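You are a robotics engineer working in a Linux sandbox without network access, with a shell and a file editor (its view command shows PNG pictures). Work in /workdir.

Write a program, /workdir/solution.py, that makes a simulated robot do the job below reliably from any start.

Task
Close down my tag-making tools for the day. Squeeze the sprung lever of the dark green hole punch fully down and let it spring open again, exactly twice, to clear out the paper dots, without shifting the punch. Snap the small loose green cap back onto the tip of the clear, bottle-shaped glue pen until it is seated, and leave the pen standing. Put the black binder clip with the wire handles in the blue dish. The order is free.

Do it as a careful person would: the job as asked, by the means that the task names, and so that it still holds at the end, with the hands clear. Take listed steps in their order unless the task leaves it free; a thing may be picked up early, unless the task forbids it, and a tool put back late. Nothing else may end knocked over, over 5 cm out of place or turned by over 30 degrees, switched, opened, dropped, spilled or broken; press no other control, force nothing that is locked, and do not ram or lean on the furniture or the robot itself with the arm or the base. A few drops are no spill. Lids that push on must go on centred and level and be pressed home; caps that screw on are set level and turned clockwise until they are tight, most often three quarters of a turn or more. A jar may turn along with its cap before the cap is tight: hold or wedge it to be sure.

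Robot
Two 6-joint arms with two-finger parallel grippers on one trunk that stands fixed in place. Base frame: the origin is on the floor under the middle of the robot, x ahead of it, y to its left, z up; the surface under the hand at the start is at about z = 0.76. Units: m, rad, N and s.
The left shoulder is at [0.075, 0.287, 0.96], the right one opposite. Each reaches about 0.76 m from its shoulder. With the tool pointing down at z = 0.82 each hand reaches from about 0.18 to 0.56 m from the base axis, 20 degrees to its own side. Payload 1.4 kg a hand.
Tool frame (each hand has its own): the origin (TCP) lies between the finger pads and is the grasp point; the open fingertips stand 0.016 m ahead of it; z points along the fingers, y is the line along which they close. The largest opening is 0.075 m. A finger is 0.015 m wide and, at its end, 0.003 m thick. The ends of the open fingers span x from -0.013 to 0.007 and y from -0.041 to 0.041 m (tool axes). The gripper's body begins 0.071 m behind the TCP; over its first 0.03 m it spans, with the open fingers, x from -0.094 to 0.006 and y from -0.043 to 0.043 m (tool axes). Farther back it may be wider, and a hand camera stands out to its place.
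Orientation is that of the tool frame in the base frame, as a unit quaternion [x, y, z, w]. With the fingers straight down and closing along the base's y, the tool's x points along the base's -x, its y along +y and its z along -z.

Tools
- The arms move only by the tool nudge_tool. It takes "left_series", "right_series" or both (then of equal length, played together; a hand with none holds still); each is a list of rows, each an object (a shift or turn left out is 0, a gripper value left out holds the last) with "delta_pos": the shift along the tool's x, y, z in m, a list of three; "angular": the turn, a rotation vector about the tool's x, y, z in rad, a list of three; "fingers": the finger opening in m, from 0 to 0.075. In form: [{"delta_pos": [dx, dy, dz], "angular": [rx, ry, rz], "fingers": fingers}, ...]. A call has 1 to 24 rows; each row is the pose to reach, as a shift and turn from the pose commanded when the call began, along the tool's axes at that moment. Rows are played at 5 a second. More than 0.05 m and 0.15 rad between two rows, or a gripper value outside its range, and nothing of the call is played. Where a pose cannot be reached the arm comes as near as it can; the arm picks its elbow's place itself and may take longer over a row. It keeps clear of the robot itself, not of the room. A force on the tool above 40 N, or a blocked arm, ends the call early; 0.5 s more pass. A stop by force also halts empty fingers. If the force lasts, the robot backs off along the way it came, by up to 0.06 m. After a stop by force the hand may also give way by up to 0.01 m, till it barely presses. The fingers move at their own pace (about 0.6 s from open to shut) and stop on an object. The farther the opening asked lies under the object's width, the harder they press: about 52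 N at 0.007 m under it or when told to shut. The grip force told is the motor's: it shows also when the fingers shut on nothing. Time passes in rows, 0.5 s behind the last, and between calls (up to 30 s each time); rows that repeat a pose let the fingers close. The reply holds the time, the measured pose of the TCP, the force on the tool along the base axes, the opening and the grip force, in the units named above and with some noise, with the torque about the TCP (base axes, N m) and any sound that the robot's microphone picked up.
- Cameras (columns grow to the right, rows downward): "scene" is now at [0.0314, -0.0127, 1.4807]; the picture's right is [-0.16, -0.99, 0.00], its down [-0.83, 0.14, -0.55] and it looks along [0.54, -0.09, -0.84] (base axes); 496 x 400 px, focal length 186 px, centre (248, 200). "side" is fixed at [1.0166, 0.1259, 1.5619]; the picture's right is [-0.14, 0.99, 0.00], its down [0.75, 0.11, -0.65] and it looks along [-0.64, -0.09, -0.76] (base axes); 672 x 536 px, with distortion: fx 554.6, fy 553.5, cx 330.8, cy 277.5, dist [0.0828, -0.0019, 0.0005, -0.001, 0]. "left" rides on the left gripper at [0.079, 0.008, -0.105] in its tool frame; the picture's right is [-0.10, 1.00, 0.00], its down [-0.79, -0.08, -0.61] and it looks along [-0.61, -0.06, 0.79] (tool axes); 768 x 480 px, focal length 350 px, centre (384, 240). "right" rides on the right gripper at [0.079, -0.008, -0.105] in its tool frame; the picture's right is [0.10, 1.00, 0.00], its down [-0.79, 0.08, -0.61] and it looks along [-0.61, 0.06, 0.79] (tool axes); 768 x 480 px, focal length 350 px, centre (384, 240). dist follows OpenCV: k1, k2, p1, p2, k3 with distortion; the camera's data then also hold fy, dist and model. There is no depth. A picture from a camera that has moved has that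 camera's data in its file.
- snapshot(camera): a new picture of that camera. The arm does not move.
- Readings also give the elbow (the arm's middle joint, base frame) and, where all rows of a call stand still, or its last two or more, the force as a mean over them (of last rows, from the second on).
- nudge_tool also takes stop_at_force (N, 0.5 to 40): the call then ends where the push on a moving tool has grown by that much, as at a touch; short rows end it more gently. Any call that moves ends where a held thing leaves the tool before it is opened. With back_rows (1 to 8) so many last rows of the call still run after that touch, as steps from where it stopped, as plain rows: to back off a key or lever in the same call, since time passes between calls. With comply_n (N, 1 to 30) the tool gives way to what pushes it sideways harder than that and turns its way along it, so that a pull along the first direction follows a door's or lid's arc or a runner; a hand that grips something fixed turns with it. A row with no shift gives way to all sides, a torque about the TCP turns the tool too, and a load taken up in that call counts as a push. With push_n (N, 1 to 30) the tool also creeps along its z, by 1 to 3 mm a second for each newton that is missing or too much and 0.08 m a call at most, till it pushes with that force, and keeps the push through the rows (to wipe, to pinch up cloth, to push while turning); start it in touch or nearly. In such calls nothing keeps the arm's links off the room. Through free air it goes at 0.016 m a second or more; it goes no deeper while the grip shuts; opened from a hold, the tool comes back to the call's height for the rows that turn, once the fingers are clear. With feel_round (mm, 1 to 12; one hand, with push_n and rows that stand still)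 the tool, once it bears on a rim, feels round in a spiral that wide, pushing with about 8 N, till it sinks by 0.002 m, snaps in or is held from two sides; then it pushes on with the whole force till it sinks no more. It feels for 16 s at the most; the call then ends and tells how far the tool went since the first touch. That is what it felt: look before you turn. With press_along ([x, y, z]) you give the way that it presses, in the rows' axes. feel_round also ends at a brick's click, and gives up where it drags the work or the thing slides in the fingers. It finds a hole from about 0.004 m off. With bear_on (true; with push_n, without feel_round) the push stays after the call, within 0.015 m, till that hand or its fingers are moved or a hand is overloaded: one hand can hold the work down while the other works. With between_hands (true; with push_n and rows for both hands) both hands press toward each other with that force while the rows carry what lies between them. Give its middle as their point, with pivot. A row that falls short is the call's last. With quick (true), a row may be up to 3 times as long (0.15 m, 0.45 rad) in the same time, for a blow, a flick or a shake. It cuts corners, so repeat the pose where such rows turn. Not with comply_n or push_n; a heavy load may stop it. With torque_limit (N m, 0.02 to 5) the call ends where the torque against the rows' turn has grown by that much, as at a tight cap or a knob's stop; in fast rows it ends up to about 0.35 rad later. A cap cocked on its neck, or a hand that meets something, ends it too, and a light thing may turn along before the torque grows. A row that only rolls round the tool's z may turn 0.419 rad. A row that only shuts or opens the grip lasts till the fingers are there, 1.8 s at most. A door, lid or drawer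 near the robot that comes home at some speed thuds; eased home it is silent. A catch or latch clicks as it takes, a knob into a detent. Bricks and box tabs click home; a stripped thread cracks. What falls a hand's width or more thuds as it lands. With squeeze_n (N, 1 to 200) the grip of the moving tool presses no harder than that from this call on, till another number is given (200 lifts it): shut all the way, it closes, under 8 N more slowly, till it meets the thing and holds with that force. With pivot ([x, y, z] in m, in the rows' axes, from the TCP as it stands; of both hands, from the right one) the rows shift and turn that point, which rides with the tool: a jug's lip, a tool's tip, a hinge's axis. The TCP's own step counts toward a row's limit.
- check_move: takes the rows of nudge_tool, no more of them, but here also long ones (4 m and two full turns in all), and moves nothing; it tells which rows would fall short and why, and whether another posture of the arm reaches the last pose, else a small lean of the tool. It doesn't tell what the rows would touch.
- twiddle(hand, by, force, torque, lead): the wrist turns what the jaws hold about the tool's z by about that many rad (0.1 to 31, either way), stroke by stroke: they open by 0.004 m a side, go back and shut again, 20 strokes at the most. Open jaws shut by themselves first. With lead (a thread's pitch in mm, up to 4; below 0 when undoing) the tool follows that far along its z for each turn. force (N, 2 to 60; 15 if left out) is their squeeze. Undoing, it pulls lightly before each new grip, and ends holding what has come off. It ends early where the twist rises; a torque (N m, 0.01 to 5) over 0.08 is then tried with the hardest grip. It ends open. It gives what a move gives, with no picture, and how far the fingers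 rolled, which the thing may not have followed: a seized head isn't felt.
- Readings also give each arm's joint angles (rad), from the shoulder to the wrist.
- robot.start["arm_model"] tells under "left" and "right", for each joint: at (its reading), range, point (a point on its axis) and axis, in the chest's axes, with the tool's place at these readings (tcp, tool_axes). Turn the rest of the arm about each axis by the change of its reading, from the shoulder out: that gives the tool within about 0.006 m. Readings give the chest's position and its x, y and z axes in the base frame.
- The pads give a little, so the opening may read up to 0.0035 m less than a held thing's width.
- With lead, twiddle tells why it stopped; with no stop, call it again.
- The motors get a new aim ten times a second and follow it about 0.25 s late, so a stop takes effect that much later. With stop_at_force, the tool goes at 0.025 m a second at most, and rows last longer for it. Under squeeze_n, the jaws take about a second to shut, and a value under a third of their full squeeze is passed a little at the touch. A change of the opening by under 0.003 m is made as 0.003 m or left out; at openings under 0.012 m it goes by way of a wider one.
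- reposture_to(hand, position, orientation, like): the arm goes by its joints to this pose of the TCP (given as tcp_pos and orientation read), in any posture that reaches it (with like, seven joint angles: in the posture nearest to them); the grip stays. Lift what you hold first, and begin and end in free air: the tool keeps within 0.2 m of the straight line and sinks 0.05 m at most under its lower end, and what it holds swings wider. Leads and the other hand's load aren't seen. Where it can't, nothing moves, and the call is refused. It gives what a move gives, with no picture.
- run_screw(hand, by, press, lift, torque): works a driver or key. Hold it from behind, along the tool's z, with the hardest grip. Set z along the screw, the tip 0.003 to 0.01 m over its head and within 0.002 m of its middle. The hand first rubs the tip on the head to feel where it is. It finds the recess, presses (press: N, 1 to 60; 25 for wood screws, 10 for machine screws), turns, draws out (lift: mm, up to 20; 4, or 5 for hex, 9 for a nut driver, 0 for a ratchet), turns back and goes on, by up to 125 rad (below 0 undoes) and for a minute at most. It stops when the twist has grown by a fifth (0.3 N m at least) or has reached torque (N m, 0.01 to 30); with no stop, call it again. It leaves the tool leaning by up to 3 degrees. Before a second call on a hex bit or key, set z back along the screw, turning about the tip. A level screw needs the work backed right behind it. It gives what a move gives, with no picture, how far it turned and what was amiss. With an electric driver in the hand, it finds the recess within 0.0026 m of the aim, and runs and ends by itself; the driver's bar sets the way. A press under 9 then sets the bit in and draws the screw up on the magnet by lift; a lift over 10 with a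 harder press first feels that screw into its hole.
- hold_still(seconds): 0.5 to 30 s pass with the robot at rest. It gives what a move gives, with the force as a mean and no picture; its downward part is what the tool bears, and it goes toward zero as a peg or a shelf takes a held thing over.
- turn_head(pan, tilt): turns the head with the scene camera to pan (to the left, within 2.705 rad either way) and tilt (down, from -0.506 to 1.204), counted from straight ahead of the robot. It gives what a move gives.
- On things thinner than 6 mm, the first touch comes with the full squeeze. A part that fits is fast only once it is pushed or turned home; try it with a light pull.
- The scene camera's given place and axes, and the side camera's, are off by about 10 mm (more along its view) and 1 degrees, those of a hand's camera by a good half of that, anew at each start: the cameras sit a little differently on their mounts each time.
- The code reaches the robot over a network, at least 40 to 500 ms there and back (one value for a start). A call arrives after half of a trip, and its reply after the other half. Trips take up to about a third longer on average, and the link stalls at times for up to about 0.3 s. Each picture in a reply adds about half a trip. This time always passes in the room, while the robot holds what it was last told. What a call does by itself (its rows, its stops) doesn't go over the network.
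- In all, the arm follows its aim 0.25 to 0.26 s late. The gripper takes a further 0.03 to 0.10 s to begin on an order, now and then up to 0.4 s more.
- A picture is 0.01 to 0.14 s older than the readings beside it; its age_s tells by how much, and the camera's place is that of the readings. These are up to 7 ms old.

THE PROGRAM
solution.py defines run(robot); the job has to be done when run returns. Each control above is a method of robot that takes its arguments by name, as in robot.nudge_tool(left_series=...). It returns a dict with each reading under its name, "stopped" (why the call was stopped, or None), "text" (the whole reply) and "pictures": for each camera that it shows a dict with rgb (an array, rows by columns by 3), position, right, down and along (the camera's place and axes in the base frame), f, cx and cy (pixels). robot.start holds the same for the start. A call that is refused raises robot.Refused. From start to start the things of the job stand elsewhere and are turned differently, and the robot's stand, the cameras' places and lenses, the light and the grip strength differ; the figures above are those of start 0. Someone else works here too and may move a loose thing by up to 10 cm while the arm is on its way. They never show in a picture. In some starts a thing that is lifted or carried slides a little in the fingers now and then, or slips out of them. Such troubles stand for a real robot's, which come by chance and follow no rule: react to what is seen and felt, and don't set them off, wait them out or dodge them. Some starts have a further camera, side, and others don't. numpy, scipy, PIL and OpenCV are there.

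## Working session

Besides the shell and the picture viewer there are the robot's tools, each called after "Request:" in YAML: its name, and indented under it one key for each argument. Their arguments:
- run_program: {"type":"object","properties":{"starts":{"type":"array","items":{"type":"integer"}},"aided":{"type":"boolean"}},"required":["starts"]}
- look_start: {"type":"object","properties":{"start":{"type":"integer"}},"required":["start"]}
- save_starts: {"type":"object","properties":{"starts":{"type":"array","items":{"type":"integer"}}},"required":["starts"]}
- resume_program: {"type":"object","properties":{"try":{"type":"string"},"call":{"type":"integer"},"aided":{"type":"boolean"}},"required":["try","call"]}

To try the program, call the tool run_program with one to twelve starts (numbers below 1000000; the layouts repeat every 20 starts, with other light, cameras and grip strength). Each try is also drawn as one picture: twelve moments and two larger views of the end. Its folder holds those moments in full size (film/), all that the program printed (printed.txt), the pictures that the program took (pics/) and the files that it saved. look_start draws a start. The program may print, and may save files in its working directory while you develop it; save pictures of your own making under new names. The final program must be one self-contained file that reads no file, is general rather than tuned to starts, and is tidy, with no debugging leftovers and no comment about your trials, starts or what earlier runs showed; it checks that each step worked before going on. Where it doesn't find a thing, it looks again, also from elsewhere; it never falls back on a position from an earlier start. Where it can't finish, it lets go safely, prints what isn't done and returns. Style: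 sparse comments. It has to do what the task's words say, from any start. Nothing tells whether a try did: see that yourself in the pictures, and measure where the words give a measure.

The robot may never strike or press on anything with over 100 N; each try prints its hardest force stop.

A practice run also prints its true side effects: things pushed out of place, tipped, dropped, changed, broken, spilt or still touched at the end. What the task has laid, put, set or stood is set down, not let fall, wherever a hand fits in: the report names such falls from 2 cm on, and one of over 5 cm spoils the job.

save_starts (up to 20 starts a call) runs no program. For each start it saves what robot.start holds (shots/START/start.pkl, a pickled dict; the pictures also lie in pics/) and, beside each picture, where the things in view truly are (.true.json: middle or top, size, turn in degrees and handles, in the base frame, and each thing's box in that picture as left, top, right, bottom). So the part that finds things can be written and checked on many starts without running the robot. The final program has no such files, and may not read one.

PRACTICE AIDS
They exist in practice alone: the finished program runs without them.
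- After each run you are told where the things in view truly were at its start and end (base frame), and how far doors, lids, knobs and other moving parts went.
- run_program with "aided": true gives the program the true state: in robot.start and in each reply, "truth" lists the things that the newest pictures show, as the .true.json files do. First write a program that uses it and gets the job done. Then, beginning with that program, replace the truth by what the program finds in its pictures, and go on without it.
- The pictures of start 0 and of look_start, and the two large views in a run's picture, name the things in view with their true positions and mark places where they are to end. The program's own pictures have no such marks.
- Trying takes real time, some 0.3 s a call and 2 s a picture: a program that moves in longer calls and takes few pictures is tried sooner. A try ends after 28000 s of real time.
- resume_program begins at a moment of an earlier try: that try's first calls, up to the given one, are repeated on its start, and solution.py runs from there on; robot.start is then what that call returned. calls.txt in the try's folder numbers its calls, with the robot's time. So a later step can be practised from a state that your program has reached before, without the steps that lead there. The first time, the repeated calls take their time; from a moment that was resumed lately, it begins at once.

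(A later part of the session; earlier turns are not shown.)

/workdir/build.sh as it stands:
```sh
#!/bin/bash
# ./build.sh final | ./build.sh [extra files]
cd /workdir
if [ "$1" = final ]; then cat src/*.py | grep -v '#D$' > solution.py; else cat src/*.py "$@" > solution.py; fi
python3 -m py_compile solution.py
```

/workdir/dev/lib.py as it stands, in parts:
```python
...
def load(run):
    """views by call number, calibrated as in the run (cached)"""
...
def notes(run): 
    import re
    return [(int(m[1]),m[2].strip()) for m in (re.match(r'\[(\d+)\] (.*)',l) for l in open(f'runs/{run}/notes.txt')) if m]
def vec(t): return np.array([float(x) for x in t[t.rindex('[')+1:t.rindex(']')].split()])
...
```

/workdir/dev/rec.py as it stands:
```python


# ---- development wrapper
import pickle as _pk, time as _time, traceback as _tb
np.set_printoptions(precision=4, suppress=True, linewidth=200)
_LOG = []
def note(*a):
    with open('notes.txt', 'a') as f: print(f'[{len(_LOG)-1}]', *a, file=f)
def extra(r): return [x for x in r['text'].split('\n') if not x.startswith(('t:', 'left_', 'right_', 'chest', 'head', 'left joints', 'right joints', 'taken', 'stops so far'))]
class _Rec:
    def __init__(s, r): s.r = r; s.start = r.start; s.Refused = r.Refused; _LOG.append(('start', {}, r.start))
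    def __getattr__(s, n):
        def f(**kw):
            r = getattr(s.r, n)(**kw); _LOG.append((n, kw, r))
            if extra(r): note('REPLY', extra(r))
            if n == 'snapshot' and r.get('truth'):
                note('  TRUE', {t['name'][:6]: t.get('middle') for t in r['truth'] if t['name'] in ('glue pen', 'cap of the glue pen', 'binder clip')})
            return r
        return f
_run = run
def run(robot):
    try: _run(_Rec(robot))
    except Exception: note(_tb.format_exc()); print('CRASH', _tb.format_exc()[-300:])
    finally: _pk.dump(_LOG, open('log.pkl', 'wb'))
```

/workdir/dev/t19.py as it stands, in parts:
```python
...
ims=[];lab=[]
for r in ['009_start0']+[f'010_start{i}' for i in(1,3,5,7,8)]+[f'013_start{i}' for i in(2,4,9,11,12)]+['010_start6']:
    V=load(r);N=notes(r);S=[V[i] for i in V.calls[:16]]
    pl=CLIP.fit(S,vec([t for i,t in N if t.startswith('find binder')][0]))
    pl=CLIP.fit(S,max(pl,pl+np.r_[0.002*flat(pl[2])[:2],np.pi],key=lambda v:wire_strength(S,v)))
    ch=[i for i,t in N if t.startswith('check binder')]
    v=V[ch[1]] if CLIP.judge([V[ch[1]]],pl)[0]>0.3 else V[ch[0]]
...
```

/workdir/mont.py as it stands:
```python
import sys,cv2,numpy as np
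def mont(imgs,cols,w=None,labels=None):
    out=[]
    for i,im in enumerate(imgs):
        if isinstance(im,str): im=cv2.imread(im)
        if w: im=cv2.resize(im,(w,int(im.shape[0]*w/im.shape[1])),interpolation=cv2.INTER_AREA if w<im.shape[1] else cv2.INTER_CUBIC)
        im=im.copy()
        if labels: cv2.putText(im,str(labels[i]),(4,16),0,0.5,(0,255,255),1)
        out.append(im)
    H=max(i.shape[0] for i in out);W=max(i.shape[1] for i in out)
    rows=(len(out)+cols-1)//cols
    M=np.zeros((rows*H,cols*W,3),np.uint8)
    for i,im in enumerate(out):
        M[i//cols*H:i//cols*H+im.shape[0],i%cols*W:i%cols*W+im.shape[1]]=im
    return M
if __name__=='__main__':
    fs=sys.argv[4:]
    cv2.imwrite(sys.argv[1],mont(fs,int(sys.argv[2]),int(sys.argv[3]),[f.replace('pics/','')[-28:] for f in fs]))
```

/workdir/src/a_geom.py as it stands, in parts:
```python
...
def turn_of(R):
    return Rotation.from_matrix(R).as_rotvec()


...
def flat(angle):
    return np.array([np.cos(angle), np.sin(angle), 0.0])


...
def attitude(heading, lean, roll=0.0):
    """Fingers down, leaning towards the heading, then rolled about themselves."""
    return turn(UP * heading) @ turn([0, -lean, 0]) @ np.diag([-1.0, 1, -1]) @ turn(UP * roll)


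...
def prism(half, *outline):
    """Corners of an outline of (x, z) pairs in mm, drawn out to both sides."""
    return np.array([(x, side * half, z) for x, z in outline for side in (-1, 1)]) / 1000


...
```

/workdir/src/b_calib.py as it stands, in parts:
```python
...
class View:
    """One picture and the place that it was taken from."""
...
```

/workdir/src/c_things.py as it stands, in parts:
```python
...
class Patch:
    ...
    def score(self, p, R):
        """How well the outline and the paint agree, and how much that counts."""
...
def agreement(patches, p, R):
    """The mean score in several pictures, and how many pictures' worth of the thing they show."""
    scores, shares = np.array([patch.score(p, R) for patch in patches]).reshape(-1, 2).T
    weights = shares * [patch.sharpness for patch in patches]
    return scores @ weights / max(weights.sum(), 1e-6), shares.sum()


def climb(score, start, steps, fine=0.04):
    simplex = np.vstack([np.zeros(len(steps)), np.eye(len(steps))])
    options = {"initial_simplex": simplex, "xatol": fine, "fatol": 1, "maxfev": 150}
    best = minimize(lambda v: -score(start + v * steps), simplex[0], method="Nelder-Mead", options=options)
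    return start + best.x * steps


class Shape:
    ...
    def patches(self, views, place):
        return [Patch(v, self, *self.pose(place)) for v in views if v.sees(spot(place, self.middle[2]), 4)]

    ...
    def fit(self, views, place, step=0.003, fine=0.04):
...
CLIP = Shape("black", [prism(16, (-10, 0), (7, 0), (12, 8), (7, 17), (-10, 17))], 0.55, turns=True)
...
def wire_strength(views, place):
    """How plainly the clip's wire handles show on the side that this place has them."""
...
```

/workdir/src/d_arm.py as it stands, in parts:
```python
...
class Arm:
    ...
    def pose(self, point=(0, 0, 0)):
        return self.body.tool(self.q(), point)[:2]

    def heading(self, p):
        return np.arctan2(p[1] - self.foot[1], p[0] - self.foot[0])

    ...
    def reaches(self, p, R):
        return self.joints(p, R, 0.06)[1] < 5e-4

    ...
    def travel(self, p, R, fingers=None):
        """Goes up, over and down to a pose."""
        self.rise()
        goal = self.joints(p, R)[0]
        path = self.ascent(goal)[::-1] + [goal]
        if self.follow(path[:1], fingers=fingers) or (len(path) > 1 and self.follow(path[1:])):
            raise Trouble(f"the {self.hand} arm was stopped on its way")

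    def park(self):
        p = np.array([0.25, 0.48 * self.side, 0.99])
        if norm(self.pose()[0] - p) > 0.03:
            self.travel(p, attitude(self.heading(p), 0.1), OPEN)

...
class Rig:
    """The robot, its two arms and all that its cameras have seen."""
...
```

View /workdir/v/a.png

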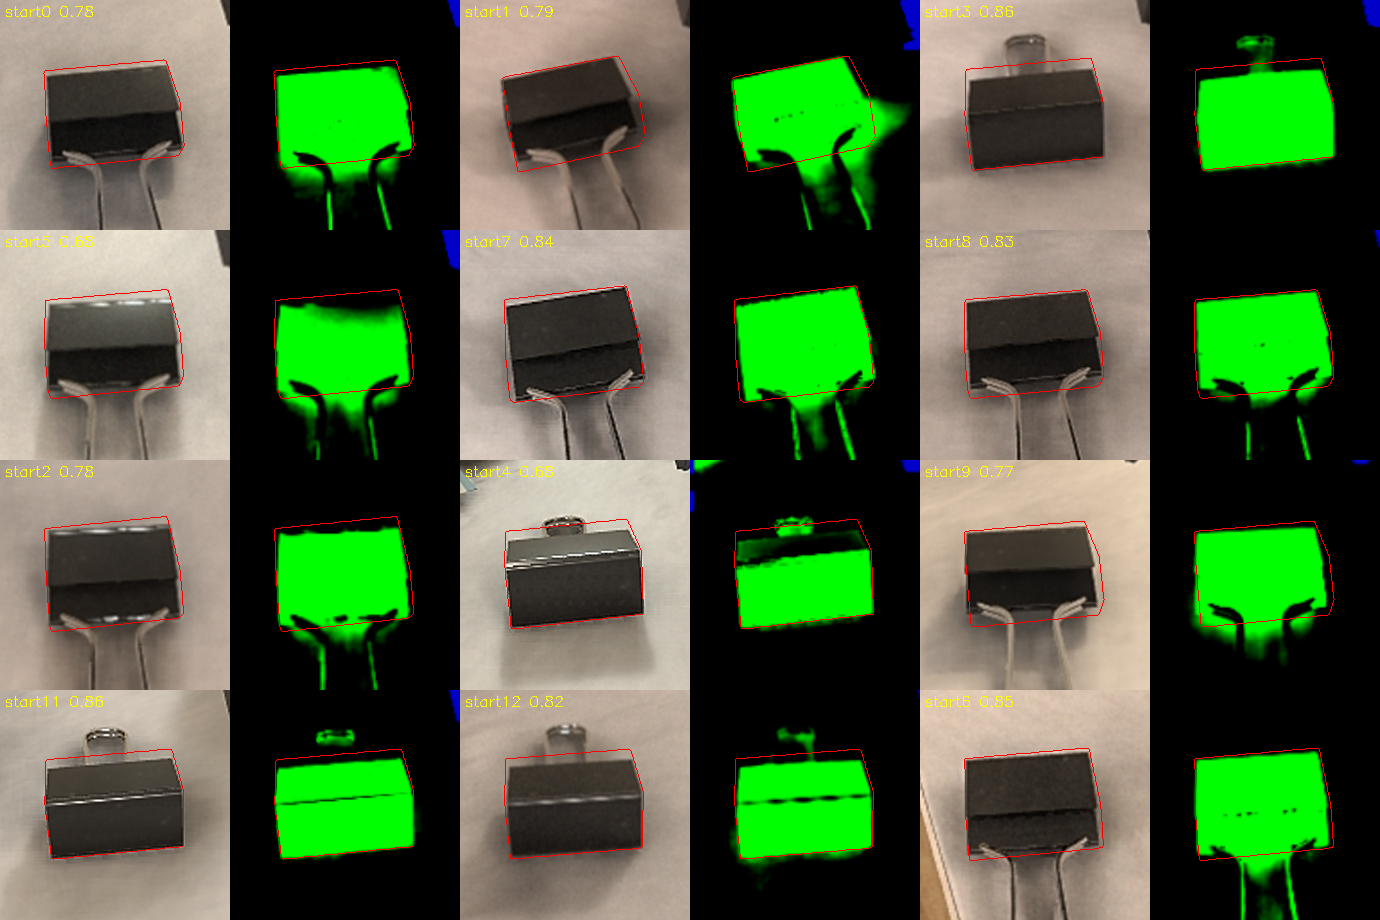

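```bash
cd /workdir/dev && export OMP_NUM_THREADS=1 OPENBLAS_NUM_THREADS=1; cat > t20.py <<'E'
from lib import *
D=[]
for r in ['009_start0']+[f'010_start{i}' for i in(1,3,5,7,8)]+[f'013_start{i}' for i in(4,9,11,12)]:
    V=load(r);N=notes(r);S=[V[i] for i in V.calls[:16]]
    pl=CLIP.fit(S,vec([t for i,t in N if t.startswith('find binder')][0]))
    pl=CLIP.fit(S,max(pl,pl+np.r_[0.002*flat(pl[2])[:2],np.pi],key=lambda v:wire_strength(S,v)))
    S+=[V[i] for i,t in N if t.startswith('check binder')][:2]
    P=[p for p in CLIP.patches(S,pl) if p.score(*CLIP.pose(pl))[0]>0.55 and p.score(*CLIP.pose(pl))[1]>0.9]
    for p in P: p.view=type('V',(),dict(c=p.view.c,R=p.view.R,K=p.view.K,project=View.project))()
    D.append([pl,P]);del V,S
def setshape(v): CLIP.solids=[(prism(v[0],(-10,0),(v[1],0),(v[2],v[3]),(v[4],v[5]),(v[6],v[7])),255)]
def total(v):
    setshape(v);return np.mean([agreement(P,*CLIP.pose(pl))[0] for pl,P in D])
v=np.array([16,7,12,8,7,17,-10,17.]);print(total(v))
for it in range(5):
    v=minimize(lambda v:-total(v),v,method='Nelder-Mead',options=dict(initial_simplex=v+np.vstack([np.zeros(8),np.eye(8)*1.5]),maxfev=160)).x
    setshape(v)
    for d in D: d[0]=climb(lambda u:agreement(d[1],*CLIP.pose(u))[0],d[0],np.array([0.001,0.001,0.05]))
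    print(v.round(1),total(v))
E
python3 t20.py
```

```text
0.7869304682779366
[15.6  4.8 10.9  9.   9.  11.9 -9.  16.3] 0.840811472217976
[15.6 -0.7 10.3  5.7  6.5 13.9 -8.8 16. ] 0.851880025581554
[15.7 -2.8 10.4  5.5  7.1 13.3 -8.8 15.7] 0.8542342211277075
[15.7 -3.3 10.5  5.6  6.8 13.5 -8.7 15.6] 0.8549960448908106
[15.7 -3.4 10.6  5.5  6.8 13.5 -8.6 15.6] 0.8552015674075847
```

```bash
cd /workdir && cat > dev/exp8.py <<'E'


def run(robot):
    rig = Rig(robot)
    rig.arms['left'].park()
    arm = rig.arms['right']
    p = np.array([0.3, -0.2, 0.95]); arm.travel(p, attitude(arm.heading(p), 0.3))
    first = True
    for head in (0.0, 0.5, 1.0, 1.25):
      for z in (0.78, 0.83, 0.88, 0.94):
        out = []
        for lean in (0.0, 0.3, 0.6):
            p0, R0 = arm.chain.pose(arm.aim); rows = []; rs = np.arange(0.34, 0.09, -0.02); ok = []
            for r in rs:
                p = np.r_[(arm.foot + r * flat(head))[:2], z]; R = attitude(head, lean); ok.append(arm.reaches(p, R))
                rows.append({"delta_pos": (R0.T @ (p - p0)).tolist(), "angular": turn_of(R0.T @ R).tolist()})
            t = robot.r.check_move(right_series=rows)
            if first: note(t); first = False
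            import re
            body = [int(m) for m in re.findall(r"row (\d+)[^;)]{0,40}robot's body", t['text'])]
            out.append((round(rs[body[0] - 1], 2) if body else None, round(rs[ok.index(False)], 2) if False in ok else None))
        note(head, z, [tuple(None if x is None else float(x) for x in o) for o in out])
E
./build.sh dev/exp8.py dev/rec.py
```

```text
(no output)
```

Request:
run_program:
  starts: [12]
  aided: true

```text
start 12: the program ran to its end; ended at 29 s after 50 calls; force stops 0; side effects: none; picture: runs/014_start12/film.png
truly, at the start (base frame, m): punch lever middle [0.262, -0.191, 0.81], turned to -0.0 degrees (shut 0.0, open 22.0); glue pen middle [0.347, -0.17, 0.817], turned 0.0 degrees; binder clip middle [0.546, 0.045, 0.768], turned -134.0 degrees; blue sorting dish middle [0.537, 0.198, 0.776], turned -37.0 degrees; one-hole punch middle [0.251, -0.18, 0.78], turned -135.0 degrees; stapler arm middle [0.39, -0.359, 0.774], turned to -0.0 degrees (shut 0.0, open 7.0); staple magazine middle [0.373, -0.373, 0.774], turned to -0.0 degrees (shut 0.0, open 4.0); rose-gold stapler middle [0.366, -0.382, 0.774], turned -32.0 degrees; brown kraft card middle [0.404, -0.388, 0.76], turned -101.0 degrees; cream hang card with a checked header middle [0.511, -0.235, 0.762], turned -130.0 degrees; aged tan card middle [0.477, -0.356, 0.761], turned -180.0 degrees; plain white card middle [0.538, -0.244, 0.76], turned -142.0 degrees; cap of the glue pen middle [0.41, -0.014, 0.769], turned -135.0 degrees; strip of tape backing middle [0.485, -0.381, 0.762], its own corners [[0.486, -0.366, 0.763], [0.475, -0.392, 0.762], [0.482, -0.396, 0.762], [0.493, -0.368, 0.763]], 100% lying open; thin torn strip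 middle [0.525, -0.383, 0.76], its own corners [[0.53, -0.36, 0.76], [0.511, -0.402, 0.76], [0.514, -0.405, 0.76], [0.53, -0.384, 0.76]], 100% lying open; windmill postage stamp middle [0.587, -0.266, 0.762], turned -131.0 degrees
truly, at the end (base frame, m): punch lever middle [0.262, -0.191, 0.81], turned to -0.0 degrees (shut 0.0, open 22.0); glue pen middle [0.347, -0.17, 0.817], turned 0.0 degrees; binder clip middle [0.546, 0.045, 0.768], turned -134.0 degrees; blue sorting dish middle [0.537, 0.198, 0.776], turned -37.0 degrees; one-hole punch middle [0.251, -0.18, 0.78], turned -135.0 degrees; stapler arm middle [0.39, -0.359, 0.774], turned to -0.0 degrees (shut 0.0, open 7.0); staple magazine middle [0.373, -0.373, 0.774], turned to -0.0 degrees (shut 0.0, open 4.0); rose-gold stapler middle [0.366, -0.382, 0.774], turned -32.0 degrees; cap of the glue pen middle [0.41, -0.014, 0.769], turned -135.0 degrees; cream hang card with a checked header middle [0.511, -0.235, 0.762], turned -130.0 degrees; brown kraft card middle [0.404, -0.388, 0.76], turned -101.0 degrees; aged tan card middle [0.477, -0.356, 0.761], turned -180.0 degrees; plain white card middle [0.538, -0.244, 0.76], turned -142.0 degrees; strip of tape backing middle [0.485, -0.381, 0.762], its own corners [[0.486, -0.366, 0.763], [0.475, -0.392, 0.762], [0.482, -0.396, 0.762], [0.493, -0.368, 0.763]], 100% lying open; blue side tab of the game carton middle [0.591, -0.14, 0.772], turned to -0.0 degrees (shut -5.0, open 150.0); thin torn strip middle [0.525, -0.383, 0.76], its own corners [[0.53, -0.36, 0.76], [0.511, -0.402, 0.76], [0.514, -0.405, 0.76], [0.53, -0.384, 0.76]], 100% lying open
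truly, parts that move: punch lever turns from 0 (shut) to 22 (open) degrees: -0 at the start, -0 to -0 on the way, -0 at the end; stapler arm turns from 0 (shut) to 7 (open) degrees: -0 at the start, -0 to -0 on the way, -0 at the end; staple magazine turns from 0 (shut) to 4 (open) degrees: -0 at the start, -0 to -0 on the way, -0 at the end; blue side tab of the game carton turns from -5 (shut) to 150 (open) degrees: -0 at the start, -0 to -0 on the way, -0 at the end
```

```bash
cd /workdir && cut -c1-900 runs/014_start12/notes.txt
```

```text
[2] {'stopped': None, 'text': "right hand would fall short: row 11, 12, 13 (row 11: the arm would meet the robot's body; short by 0.004 m and 0.0 rad; no clear posture reaches the last pose from here)", 'right hand would fall short': "row 11, 12, 13 (row 11: the arm would meet the robot's body; short by 0.004 m and 0.0 rad; no clear posture reaches the last pose from here)", 'truth': [{'name': 'punch lever', 'centre': [0.262, -0.191, 0.81], 'moves': 'turns', 'axis': [0.71, 0.71, 0.0], 'pivot': [0.226, -0.155, 0.794], 'now': -0.0, 'shut_open': [0.0, 22.0]}, {'name': 'glue pen', 'centre': [0.347, -0.17, 0.817], 'size': [0.036, 0.029, 0.114], 'yaw': 0.0, 'tilt': 0, 'foot_top_z': [0.76, 0.873]}, {'name': 'binder clip', 'centre': [0.546, 0.045, 0.768], 'size': [0.032, 0.053, 0.017], 'yaw': -134.0, 'tilt': 0, 'foot_top_z': [0.76, 0.777]}, {'name': 'blue sorting dish', 'centre': [0.537, 0.198, 
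[2] 0.0 0.78 [(0.14, None), (0.22, 0.12), (0.24, 0.2)]
[2] 0.0 0.83 [(0.16, None), (0.18, None), (0.18, 0.14)]
[2] 0.0 0.88 [(0.14, None), (0.18, None), (0.2, None)]
[2] 0.0 0.94 [(0.1, None), (0.16, None), (0.2, None)]
[2] 0.5 0.78 [(0.14, None), (0.22, 0.12), (0.26, 0.2)]
[2] 0.5 0.83 [(0.16, None), (0.18, None), (0.2, 0.14)]
[2] 0.5 0.88 [(0.14, None), (0.18, None), (0.2, None)]
[2] 0.5 0.94 [(0.1, None), (0.16, None), (0.2, None)]
[2] 1.0 0.78 [(0.28, None), (0.3, 0.12), (0.34, 0.2)]
[2] 1.0 0.83 [(0.26, None), (0.28, None), (0.3, 0.14)]
[2] 1.0 0.88 [(0.14, None), (0.18, None), (0.2, None)]
[2] 1.0 0.94 [(0.1, None), (0.16, None), (0.2, None)]
[2] 1.25 0.78 [(0.34, None), (0.34, 0.12), (0.34, 0.2)]
[2] 1.25 0.83 [(0.34, None), (0.34, None), (0.34, 0.14)]
[2] 1.25 0.88 [(0.14, None), (0.18, None), (0.2, None)]
[2] 1.25 0.94 [(0.1, None), (0.16, None), (0.2, None)]
```

```bash
cd /workdir && tail -6 runs/013_start12/notes.txt | cut -c1-160; grep "find glue" runs/013_start12/notes.txt; python3 - <<'E'
import pickle,numpy as np
L=pickle.load(open('runs/013_start12/log.pkl','rb'))
for i in range(106,116):
    n,kw,r=L[i]
    print(i,n,{k:len(v) for k,v in kw.items()},r.get('right_tcp_pos'),r.get('right_orientation'))
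E
```

```text
[107]   check glue pen 0.74 1.0 [-0.4 -2.4  0. ]
[110]   TRUE {'glue p': None, 'binder': None, 'cap of': None}
[110]   check hole punch 0.82 0.13 [ -1.7  -1.  116. ]
[113]   TRUE {'glue p': None, 'binder': None, 'cap of': None}
[114] REPLY ["right hand out of reach, approached as far as the arm can: row 6 (row 6: the arm would meet the robot's body; short by 0.003 m and 0.017 rad)"]
[114] TROUBLE the right arm was stopped on its way
[34] find glue pen 0.79 [ 0.3481 -0.1714  0.    ]
106 nudge_tool {'right_series': 13} [0.2797, -0.1919, 0.9343] [-0.147, 0.983, 0.035, 0.103]
107 snapshot {'camera': 5} None None
108 nudge_tool {'right_series': 6} [0.2714, -0.2137, 0.9334] [-0.118, 0.949, 0.073, 0.283]
109 nudge_tool {'right_series': 5} [0.2693, -0.2142, 0.8806] [-0.115, 0.953, 0.068, 0.273]
110 snapshot {'camera': 5} None None
111 nudge_tool {'right_series': 5} [0.2687, -0.2135, 0.9332] [-0.117, 0.951, 0.07, 0.279]
112 nudge_tool {'right_series': 9} [0.1835, -0.1719, 0.931] [0.084, 0.991, -0.006, 0.103]
113 snapshot {'camera': 5} None None
114 nudge_tool {'right_series': 9} [0.1479, -0.2243, 0.9366] [-0.124, 0.987, 0.024, 0.096]
115 nudge_tool {'right_series': 16} [0.2495, -0.4772, 0.9855] [0.421, 0.906, -0.017, 0.029]
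```

```bash
cd /workdir && cat build.sh && wc -l src/*.py && cat src/a_geom.py
```

```text
#!/bin/bash
# ./build.sh final | ./build.sh [extra files]
cd /workdir
if [ "$1" = final ]; then cat src/*.py | grep -v '#D$' > solution.py; else cat src/*.py "$@" > solution.py; fi
python3 -m py_compile solution.py
  139 src/a_geom.py
  324 src/b_calib.py
  178 src/c_things.py
  209 src/d_arm.py
  473 src/e_job.py
 1323 total
"""Punch twice, cap the glue pen and put the binder clip in the dish.

The arms are soft and their readings are off, so the hand cameras first calibrate them on the
grain of the table top. Things are then found by fitting their outlines in several pictures.
"""
import cv2
import numpy as np
from scipy import ndimage
from scipy.optimize import minimize
from scipy.spatial.transform import Rotation

HANDS = ("left", "right")
TABLE = 0.76
UP = np.array([0.0, 0.0, 1.0])
ELBOW = 0.55  # with a straighter elbow the force that is reckoned from the motors runs wild


class Trouble(Exception):
    """A step could not be done."""


# ---------------------------------------------------------------- geometry

def norm(v):
    return float(np.linalg.norm(v))


def turn(v):
    return Rotation.from_rotvec(v).as_matrix()


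def turn_of(R):
    return Rotation.from_matrix(R).as_rotvec()


def wrap(a):
    return (a + np.pi) % (2 * np.pi) - np.pi


def flat(angle):
    return np.array([np.cos(angle), np.sin(angle), 0.0])


def spot(xy, height=0.0):
    return np.array([xy[0], xy[1], TABLE + height])


def attitude(heading, lean, roll=0.0):
    """Fingers down, leaning towards the heading, then rolled about themselves."""
    return turn(UP * heading) @ turn([0, -lean, 0]) @ np.diag([-1.0, 1, -1]) @ turn(UP * roll)


def ramp(x, low, high):
    return np.clip((x - low) / (high - low), 0, 1)


def lathe(*profile):
    """Points on a turned shape, from (height, radius) pairs in mm."""
    a = np.arange(20) * np.pi / 10
    return np.vstack([np.c_[r * np.cos(a), r * np.sin(a), np.full(20, z)] for z, r in profile]) / 1000


def prism(half, *outline):
    """Corners of an outline of (x, z) pairs in mm, drawn out to both sides."""
    return np.array([(x, side * half, z) for x, z in outline for side in (-1, 1)]) / 1000


def block(half, x0, x1, z0, z1):
    return prism(half, (x0, z0), (x1, z0), (x1, z1), (x0, z1))


def gripper(width):
    """The convex parts of a hand, in its tool frame: two fingers, body, wrist, camera."""
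    finger = np.array([(-4, 0, 15.8), (7.8, 0, 15.8), (-4, 3, 15.8), (7.8, 3, 15.8),
                       (-90, 0, -64), (11, 0, -64), (-90, 12, -64), (11, 26, -64)]) / 1000 + [0, width / 2, 0]
    return [finger, finger * [1, -1, 1], block(50, -94, 10, -100, -64),
            block(32, -78, -10, -200, -100), block(20, 70, 104, -136, -102)]


def pose_gap(p, R, p0, R0):
    return np.r_[p - p0, turn_of(R @ R0.T)]


class Chain:
    """Kinematics of one arm."""

    def __init__(self, model, chest):
        self.used = [i for i, a in enumerate(model["axis"]) if norm(a) > 0.5]
        self.zero = np.array(model["at"])[self.used]
        self.limits = np.array(model["range"])[self.used]
        self.limits[2, 0] = ELBOW
        self.points = np.array(model["point"])[self.used] + chest
        axes = np.array(model["axis"])[self.used]
        self.axes = axes / np.linalg.norm(axes, axis=1, keepdims=True)
        self.tcp = np.array(model["tcp"]) + chest
        self.tool = Rotation.from_matrix(np.array(model["tool_axes"]).T).as_matrix()

    def frames(self, q):
        R, t = np.eye(3), np.zeros(3)
        points, axes = np.empty((6, 3)), np.empty((6, 3))
        for i, step in enumerate(turn(self.axes * (q - self.zero)[:, None])):
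            points[i], axes[i] = R @ self.points[i] + t, R @ self.axes[i]
            R = R @ step
            t = points[i] - R @ self.points[i]
        return R @ self.tcp + t, R @ self.tool, points, axes

    def pose(self, q):
        return self.frames(q)[:2]

    def jacobian(self, q, offset=(0, 0, 0)):
        """Place of a point of the tool, the tool's axes and their Jacobian."""
        p, R, points, axes = self.frames(q)
        p = p + R @ offset
        return p, R, np.vstack([np.cross(axes, p - points).T, axes.T])

    def solve(self, p, R, q, margin=0.0):
        """Joint angles nearest to q for a pose, and by how much they miss it."""
        weight = np.r_[1, 1, 1, 0.3, 0.3, 0.3]
        for _ in range(40):
            p0, R0, J = self.jacobian(q)
            gap, J = pose_gap(p, R, p0, R0) * weight, J * weight[:, None]
            if norm(gap) < 2e-5:
                break
            step = J.T @ np.linalg.solve(J @ J.T + 2e-5 * np.eye(6), gap)
            step *= min(1.0, 0.4 / np.abs(step).max())
            q, last = np.clip(q + step, self.limits[:, 0] + margin, self.limits[:, 1] - margin), q
            if norm(q - last) < 1e-5:
                break
        return q, norm(gap)

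    def load(self, q):
        """Rough torques of the arm's own weight."""
        p, _, points, axes = self.frames(q)
        torque = np.zeros(6)
        for first, at, kilos in ((2, points[2], 1.2), (3, points[3], 0.8), (5, 0.75 * points[5] + 0.25 * p, 1.1)):
            torque[:first] += np.sum(axes * np.cross(at - points, -9.81 * kilos * UP), axis=1)[:first]
        return torque
```

```bash
cd /workdir && cat src/b_calib.py
```

```text
# ---------------------------------------------------------------- cameras and calibration

FINGERTIP = np.array([0.0069, 0.0015, 0.0149])
GIVE = np.array([0, 0.00075, 0.0015, 0.005, 0.005, 0])
GRID = np.array([[0, 0.001, 0.1], [0.001, 0, -0.5], [0, 0, 1]])
GRID_SIZE = (1050, 750)


def colours(rgb, hint=None):
    """Redness, blueness and brightness on a log scale, counted from the table's, and the table's own."""
    f = np.log(rgb.astype(np.float32) + 6)
    c = np.dstack([f[..., 0] - f[..., 1], f[..., 2] - f[..., 1], f[..., 1]])
    s = cv2.resize(c, None, fx=0.125, fy=0.125, interpolation=cv2.INTER_AREA).reshape(-1, 3)
    s = s[s[:, 2] > np.percentile(s[:, 2], 45)]
    if hint is None:
        counts, edges, _ = np.histogram2d(s[:, 0], s[:, 1], 100, [[-0.5, 0.5]] * 2)
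        counts = ndimage.gaussian_filter(counts, 1.5)
        peaks = np.argwhere((counts == ndimage.maximum_filter(counts, 7)) & (counts > 0.2 * counts.max()))
        hint = edges[peaks[np.argmax(peaks[:, 1] - peaks[:, 0])]] + 0.005
    table = np.r_[hint[:2], np.median(s[:, 2])]
    for _ in range(2):
        alike = s[np.abs(s[:, :2] - table[:2]).max(axis=1) < 0.035]
        if len(alike) > 60:
            table = np.median(alike, axis=0)
    return c - table.astype(np.float32), table


class View:
    """One picture and the place that it was taken from."""

    def __init__(self, picture, hand=None, hint=None):
        self.hand = hand
        self.rgb = np.ascontiguousarray(picture["rgb"])
        self.c = np.array(picture["position"], float)
        self.R = Rotation.from_matrix(np.c_[picture["right"], picture["down"], picture["along"]]).as_matrix()
        self.K = np.array([[picture["f"], 0, picture["cx"] - 0.5],
                           [0, picture.get("fy", picture["f"]), picture["cy"] - 0.5], [0, 0, 1]])
        colour, self.white = colours(self.rgb, hint)
        red, blue, light = cv2.split(cv2.GaussianBlur(colour, (0, 0), 1.5))
        self.bare = (np.abs(red) < 0.05) & (np.abs(blue) < 0.065) & (light > -0.5)
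        pale = ramp(-red - 0.4 * blue, 0.03, 0.07) * ramp(red, -0.2, -0.15) * ramp(blue, -0.24, -0.18)
        pale *= ramp(light, -0.9, -0.6) * ramp(-blue, 0, 0.03) * ramp(-red, -0.02, 0.01)
        red, blue, light = cv2.split(cv2.GaussianBlur(colour, (0, 0), 0.7))
        paints = {"green": ramp(-red, 0.1, 0.22) * ramp(-blue, -0.02, 0.02),
                  "blue": ramp(-red, 0.08, 0.16) * ramp(blue, -0.03, 0.02),
                  "black": ramp(-light, 0.55, 0.9) * ramp(-np.abs(red), -0.16, -0.1), "pale": pale}
        self.paints = {name: (255 * paint).astype(np.uint8) for name, paint in paints.items()}
        self.dull = (light < -0.3) & (red > -0.12)
        self.links, self.pinned = 0, False

    def project(self, points):
        x = (np.asarray(points) - self.c) @ self.R @ self.K.T
        return x[..., :2] / np.maximum(x[..., 2:], 1e-3)

    def sees(self, points, border=0):
        uv = self.project(points)
        return np.all((uv >= border) & (uv <= np.array(self.rgb.shape[1::-1]) - 1 - border), axis=-1)

    def rays(self, uv):
        uv = np.asarray(uv, float)
        return np.concatenate([uv, np.ones_like(uv[..., :1])], axis=-1) @ np.linalg.inv(self.K).T @ self.R.T

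    def lift(self, uv, height=0.0):
        """Where pixels lie on a level plane."""
        d = self.rays(uv)
        return self.c + d * (TABLE + height - self.c[2]) / np.minimum(d[..., 2:], -1e-3)

    def hide(self, parts):
        """Marks what the robot's own parts cover."""
        mask = np.zeros(self.dull.shape, np.uint8)
        for part in parts:
            ahead = part[(part - self.c) @ self.R[:, 2] > 0.02]
            if len(ahead) > 3:
                cv2.fillConvexPoly(mask, cv2.convexHull(np.round(self.project(ahead)).astype(np.int32)), 1)
        inner = cv2.erode(mask, np.ones((41, 41), np.uint8))
        outer = cv2.dilate(mask, np.ones((19, 19), np.uint8))
        self.clear = 255 * (1 - cv2.dilate(inner | (outer & self.dull), np.ones((3, 3), np.uint8)))

    def flatten(self):
        """The table's grain as seen from straight above."""
        c = self.c
        self.H = self.K @ self.R.T @ np.array([[1, 0, -c[0]], [0, 1, -c[1]], [0, 0, TABLE - c[2]]]) @ GRID
        rows, cols = np.mgrid[:self.rgb.shape[0], :self.rgb.shape[1]]
        d = self.rays(np.dstack([cols, rows])[::4, ::4])
        drop = -d[..., 2] / np.linalg.norm(d, axis=-1)
        near = (drop > 0.3) & (c[2] - TABLE < 0.55 * drop)
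        near = cv2.resize(near.astype(np.uint8), self.rgb.shape[1::-1], interpolation=cv2.INTER_NEAREST)
        bare = cv2.erode(self.bare.astype(np.uint8) & near, np.ones((7, 7), np.uint8), borderValue=0)
        back = cv2.WARP_INVERSE_MAP
        mask = cv2.warpPerspective(bare, self.H, GRID_SIZE, flags=back | cv2.INTER_NEAREST)
        ahead = self.H[2, 0] * np.arange(GRID_SIZE[0]) + self.H[2, 1] * np.arange(GRID_SIZE[1])[:, None] + self.H[2, 2]
        mask[ahead < 0.02] = 0
        grey = np.log(cv2.cvtColor(self.rgb.astype(np.float32), cv2.COLOR_RGB2GRAY) + 6)
        grey = cv2.GaussianBlur(grey, (0, 0), float(np.clip(0.14 / (c[2] - TABLE), 0.5, 1.2)))
        grey = cv2.warpPerspective(grey, self.H, GRID_SIZE, flags=back | cv2.INTER_LINEAR)
        m = mask.astype(np.float32)
        grain = (grey - cv2.blur(grey * m, (15, 15)) / (cv2.blur(m, (15, 15)) + 1e-4)) * m
        grain = cv2.GaussianBlur(grain, (0, 0), 0.7)
        grain /= np.sqrt(cv2.blur(grain * grain, (21, 21)) + 2e-6)
        self.grain = np.clip(grain * 40, -120, 120).astype(np.int8)
        self.core = cv2.erode(mask, np.ones((25, 25), np.uint8), borderValue=0)[::10, ::10] > 0

    def match(self, other, reach, half=16):
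        """Pixel pairs that show the same bit of table, each with its weight."""
        cells = np.argwhere(self.core & other.core) * 10
        edge = half + reach + 1
        cells = cells[(cells.min(axis=1) >= edge) & np.all(cells < np.array(GRID_SIZE[::-1]) - edge, axis=1)]
        cells = cells[np.random.default_rng(0).permutation(len(cells))[:48]]
        found = []
        for y, x in cells:
            patch = self.grain[y - half:y + half + 1, x - half:x + half + 1].astype(np.float32)
            area = other.grain[y - edge + 1:y + edge, x - edge + 1:x + edge].astype(np.float32)
            score = cv2.matchTemplate(area, patch, cv2.TM_CCORR) / (patch.size * 1600)
            _, best, _, (j, i) = cv2.minMaxLoc(score)
            if best < 0.3 or min(i, j) == 0 or max(i, j) == 2 * reach:
                continue
            w = score[i - 1:i + 2, j - 1:j + 2]
            mixed = (w[0, 2] + w[2, 0] - w[2, 2] - w[0, 0]) / 4
            bend = np.array([[2 * best - w[1, 2] - w[1, 0], mixed], [mixed, 2 * best - w[2, 1] - w[0, 1]]])
            if np.linalg.det(bend) < 1e-4:
                continue
            shift = np.linalg.solve(bend, [(w[1, 2] - w[1, 0]) / 2, (w[2, 1] - w[0, 1]) / 2])
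            if np.abs(shift).max() < 1.5:
                weight = np.linalg.cholesky(bend * 25 / max(1 - best, 0.25)).T[:, ::-1] * 1000
                found.append((x, y, x + j - reach + shift[0], y + i - reach + shift[1], *weight.ravel()))
        if len(found) < 8:
            return None
        found = np.array(found)
        _, good = cv2.findHomography(found[:, :2], found[:, 2:4], cv2.RANSAC, 1.5)
        if good is None or good.sum() < max(8, 0.3 * len(found)):
            return None
        found = found[good[:, 0] > 0]
        return (cv2.perspectiveTransform(found[None, :, :2].copy(), self.H)[0],
                cv2.perspectiveTransform(found[None, :, 2:4].copy(), other.H)[0], found[:, 4:].reshape(-1, 2, 2))

    def ground(self, uv):
        """Table points under pixels, and how they move with the camera."""
        d = self.rays(uv)
        arm = d * (TABLE - self.c[2]) / d[:, 2:]
        slide = np.zeros((len(uv), 2, 3))
        slide[:, 0, 0] = slide[:, 1, 1] = 1
        slide[:, :, 2] = -d[:, :2] / d[:, 2:]
        return (self.c + arm)[:, :2], np.concatenate([slide, np.cross(arm[:, None], slide)], axis=2)


def find_tips(grey, guesses):
    """The pixels of the two fingertips in a picture where only the fingers are dark."""
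    tips = []
    for u, v in np.round(guesses).astype(int):
        box = grey[v - 45:v + 60, u - 50:u + 50].astype(np.float32)
        dark = np.percentile(box, 5)
        labels, _ = ndimage.label(ndimage.binary_opening(box < 0.6 * dark + 0.4 * np.percentile(box, 80)))
        sizes = np.bincount(labels[-1], minlength=2)
        rows, cols = np.nonzero(labels == 1 + np.argmax(sizes[1:]))
        if len(rows) < 300 or rows.min() < 6:
            return None
        top = rows.min()
        mid = int(cols[rows <= top + 2].mean())
        if not 12 <= mid < box.shape[1] - 12:
            return None
        tip = box[top - 4:top + 6, mid - 10:mid + 11]
        light = np.median(tip[:2])
        cover = np.clip((light - tip) / (light - np.percentile(tip[-3:], 15)), -0.1, 1)
        cover[~ndimage.binary_dilation(cover > 0.4, iterations=2)] = 0
        area = np.cumsum(cover.sum(axis=1))
        if not 25 < area[-1] < 85:
            return None
        depth = np.interp(20, np.maximum.accumulate(area), np.arange(10) + 0.5)
        share = np.clip(depth + 0.5 - np.arange(10), 0, 1)[:, None] * cover
        tips.append((u - 60 + mid + share.sum(axis=0) @ np.arange(21) / share.sum(), v - 49 + top + depth - 3))
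    return np.array(tips)


class Body:
    """What is known of one arm's errors: joint zeros, the camera's mount, the shift and tilt of its foot."""

    SPREAD = np.r_[0.02, 0.006, 0.008, [0.035] * 3, [0.005] * 3, [0.006] * 3, [0.004] * 3, [0.015] * 2]

    def __init__(self, start, hand):
        self.chain = Chain(start["arm_model"][hand], np.array(start["chest position"]))
        view = View(start["pictures"][hand])
        R = Rotation.from_quat(start[hand + "_orientation"]).as_matrix()
        self.lens, self.facing, self.K = R.T @ (view.c - start[hand + "_tcp_pos"]), R.T @ view.R, view.K
        self.errors = np.zeros(17)
        self.tips = None

    def bend(self, q):
        return self.errors[:6] + GIVE * self.chain.load(q)

    def tool(self, q, offset=(0, 0, 0)):
        p, R, J = self.chain.jacobian(q + self.bend(q), offset)
        foot, tilt = self.chain.points[0], turn(np.r_[self.errors[15:], 0])
        return foot + self.errors[12:15] + tilt @ (p - foot), tilt @ R, np.vstack([tilt @ J[:3], tilt @ J[3:]])

    def joints(self, p, R, q, margin=0.0):
        """The readings at which the tool truly has this pose, and by how much they miss it."""
        foot, tilt = self.chain.points[0], turn(np.r_[self.errors[15:], 0])
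        true, miss = self.chain.solve(foot + tilt.T @ (p - foot - self.errors[12:15]), tilt.T @ R, q, margin)
        q = true - self.bend(true)
        limits = self.chain.limits
        return q, max(miss, np.max(limits[:, 0] + margin - q), np.max(q - limits[:, 1] + margin))

    def mount(self):
        return self.lens + self.errors[6:9], turn(self.errors[9:12]) @ self.facing

    def holder(self, view):
        """The tool's pose when this view was taken."""
        lens, facing = self.mount()
        R = view.R @ facing.T
        return view.c - R @ lens, R

    def camera(self, q):
        lens, facing = self.mount()
        c, R, J = self.tool(q, lens)
        slopes = np.zeros((6, 17))
        slopes[:, :6], slopes[:3, 6:9], slopes[3:, 9:12], slopes[:3, 12:15] = J, R, R, np.eye(3)
        slopes[:3, 15:], slopes[3:5, 15:] = np.cross(np.eye(3)[:2], c - self.chain.points[0]).T, np.eye(2)
        return c, R @ facing, slopes

    def tip_pixels(self, width, errors=None):
        e = self.errors if errors is None else errors
        points = np.array([(FINGERTIP + [0, width / 2, 0]) * [1, side, 1] for side in (-1, 1)])
        x = (points - self.lens - e[6:9]) @ turn(e[9:12]) @ self.facing @ self.K.T
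        return x[:, :2] / x[:, 2:]


class Survey:
    """Ties all hand pictures together by the table's grain, and so learns the arms' errors."""

    def __init__(self, start):
        self.bodies = {hand: Body(start, hand) for hand in HANDS}
        self.views, self.pairs = [], []

    def add(self, picture, hand, q):
        whites = [v.white for v in self.views if v.hand == hand and v.links]
        body, view = self.bodies[hand], View(picture, hand, np.median(whites, axis=0) if whites else None)
        R = view.R @ body.facing.T
        view.q = body.chain.solve(view.c - R @ body.lens, R, q, -1)[0]
        view.c, view.R, _ = body.camera(view.q)
        settled = sum(v.hand == hand and v.links > 0 for v in self.views) >= 4
        self.views.append(view)
        if not settled and self.link(view, 50):
            self.adjust(6)
        if self.link(view, 22):
            self.adjust(3)
        return view

    def link(self, view, reach, count=4):
        view.flatten()
        others = [v for v in self.views if v is not view and (v.core & view.core).sum() > 40]
        others.sort(key=lambda v: -(v.core & view.core).sum() * (1.5 if v.hand != view.hand else 1))
        pairs = []
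        for other in others[:count + 2]:
            found = view.match(other, reach) if len(pairs) < count else None
            if found:
                pairs.append((view, other, *found))
        if pairs:
            self.pairs = [p for p in self.pairs if p[0] is not view] + pairs
            for v in self.views:
                v.links = sum(v is p[0] or v is p[1] for p in self.pairs)
        return bool(pairs)

    def polish(self):
        """Matches everything anew, now that the pictures lie flat, and pins them as the map."""
        for view in self.views:
            view.flatten()
        for view in self.views:
            self.link(view, 22)
        self.adjust(5)
        for view in self.views:
            view.pinned = view.links > 1

    def measure_tips(self, hand, width):
        body = self.bodies[hand]
        greys = [cv2.cvtColor(v.rgb, cv2.COLOR_RGB2GRAY) for v in self.views if v.hand == hand]
        for share in (50, 75, 100):
            tips = find_tips(np.percentile(greys, share, axis=0), body.tip_pixels(width, 0 * body.errors))
            if tips is not None:
                body.tips = (tips, width)
                return

    def adjust(self, rounds):
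        slot = {id(v): 34 + 6 * i + np.arange(6) for i, v in enumerate(self.views)}
        own = {hand: 17 * i + np.arange(17) for i, hand in enumerate(HANDS)}
        size = 34 + 6 * len(self.views)

        def add(columns, J, gap):
            A[np.ix_(columns, columns)] += J.T @ J
            b[columns] -= J.T @ gap

        for n in range(rounds):
            A, b = np.zeros((size, size)), np.zeros(size)
            for hand, body in self.bodies.items():
                add(own[hand], np.diag(1 / body.SPREAD), body.errors / body.SPREAD)
                if body.tips:
                    seen, width = body.tips
                    now = body.tip_pixels(width)
                    J = np.array([body.tip_pixels(width, body.errors + 1e-5 * e) - now for e in np.eye(17)]) / 1e-5
                    add(own[hand], J.reshape(17, 4).T / 0.4, (now - seen).ravel() / 0.4)
            for v in self.views:
                c, R, slopes = self.bodies[v.hand].camera(v.q)
                play = slopes[:, :6] @ slopes[:, :6].T * 0.0015 ** 2 + np.diag(np.repeat([0.0003, 0.0007], 3) ** 2)
                W = np.linalg.inv(np.linalg.cholesky(play))
                gap = W @ pose_gap(v.c, v.R, c, R)
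                trust = 1 / np.sqrt(1 + gap @ gap / 30)
                add(np.r_[own[v.hand], slot[id(v)]], trust * W @ np.c_[-slopes, np.eye(6)], trust * gap)
                if v.pinned:
                    add(slot[id(v)], 1e6 * np.eye(6), np.zeros(6))
            for one, two, uv1, uv2, W in self.pairs:
                (x1, J1), (x2, J2) = one.ground(uv1), two.ground(uv2)
                J, gap = np.concatenate([J1, -J2], axis=2), x1 - x2
                J[:, :, [2, 8]] -= gap[..., None] / (one.c[2] + two.c[2] - 2 * TABLE)
                J, gap = W @ J, (W @ gap[..., None])[..., 0]
                trust = 1 / np.sqrt(1 + np.sum(gap ** 2, axis=1) / (4 if n >= rounds // 2 else 400))
                add(np.r_[slot[id(one)], slot[id(two)]], (J * trust[:, None, None]).reshape(-1, 12),
                    (gap * trust[:, None]).ravel())
            step = np.linalg.solve(A, b)
            for hand, body in self.bodies.items():
                body.errors = body.errors + step[own[hand]]
            for v in self.views:
                d = step[slot[id(v)]]
                v.c, v.R = v.c + d[:3], turn(d[3:]) @ v.R
```

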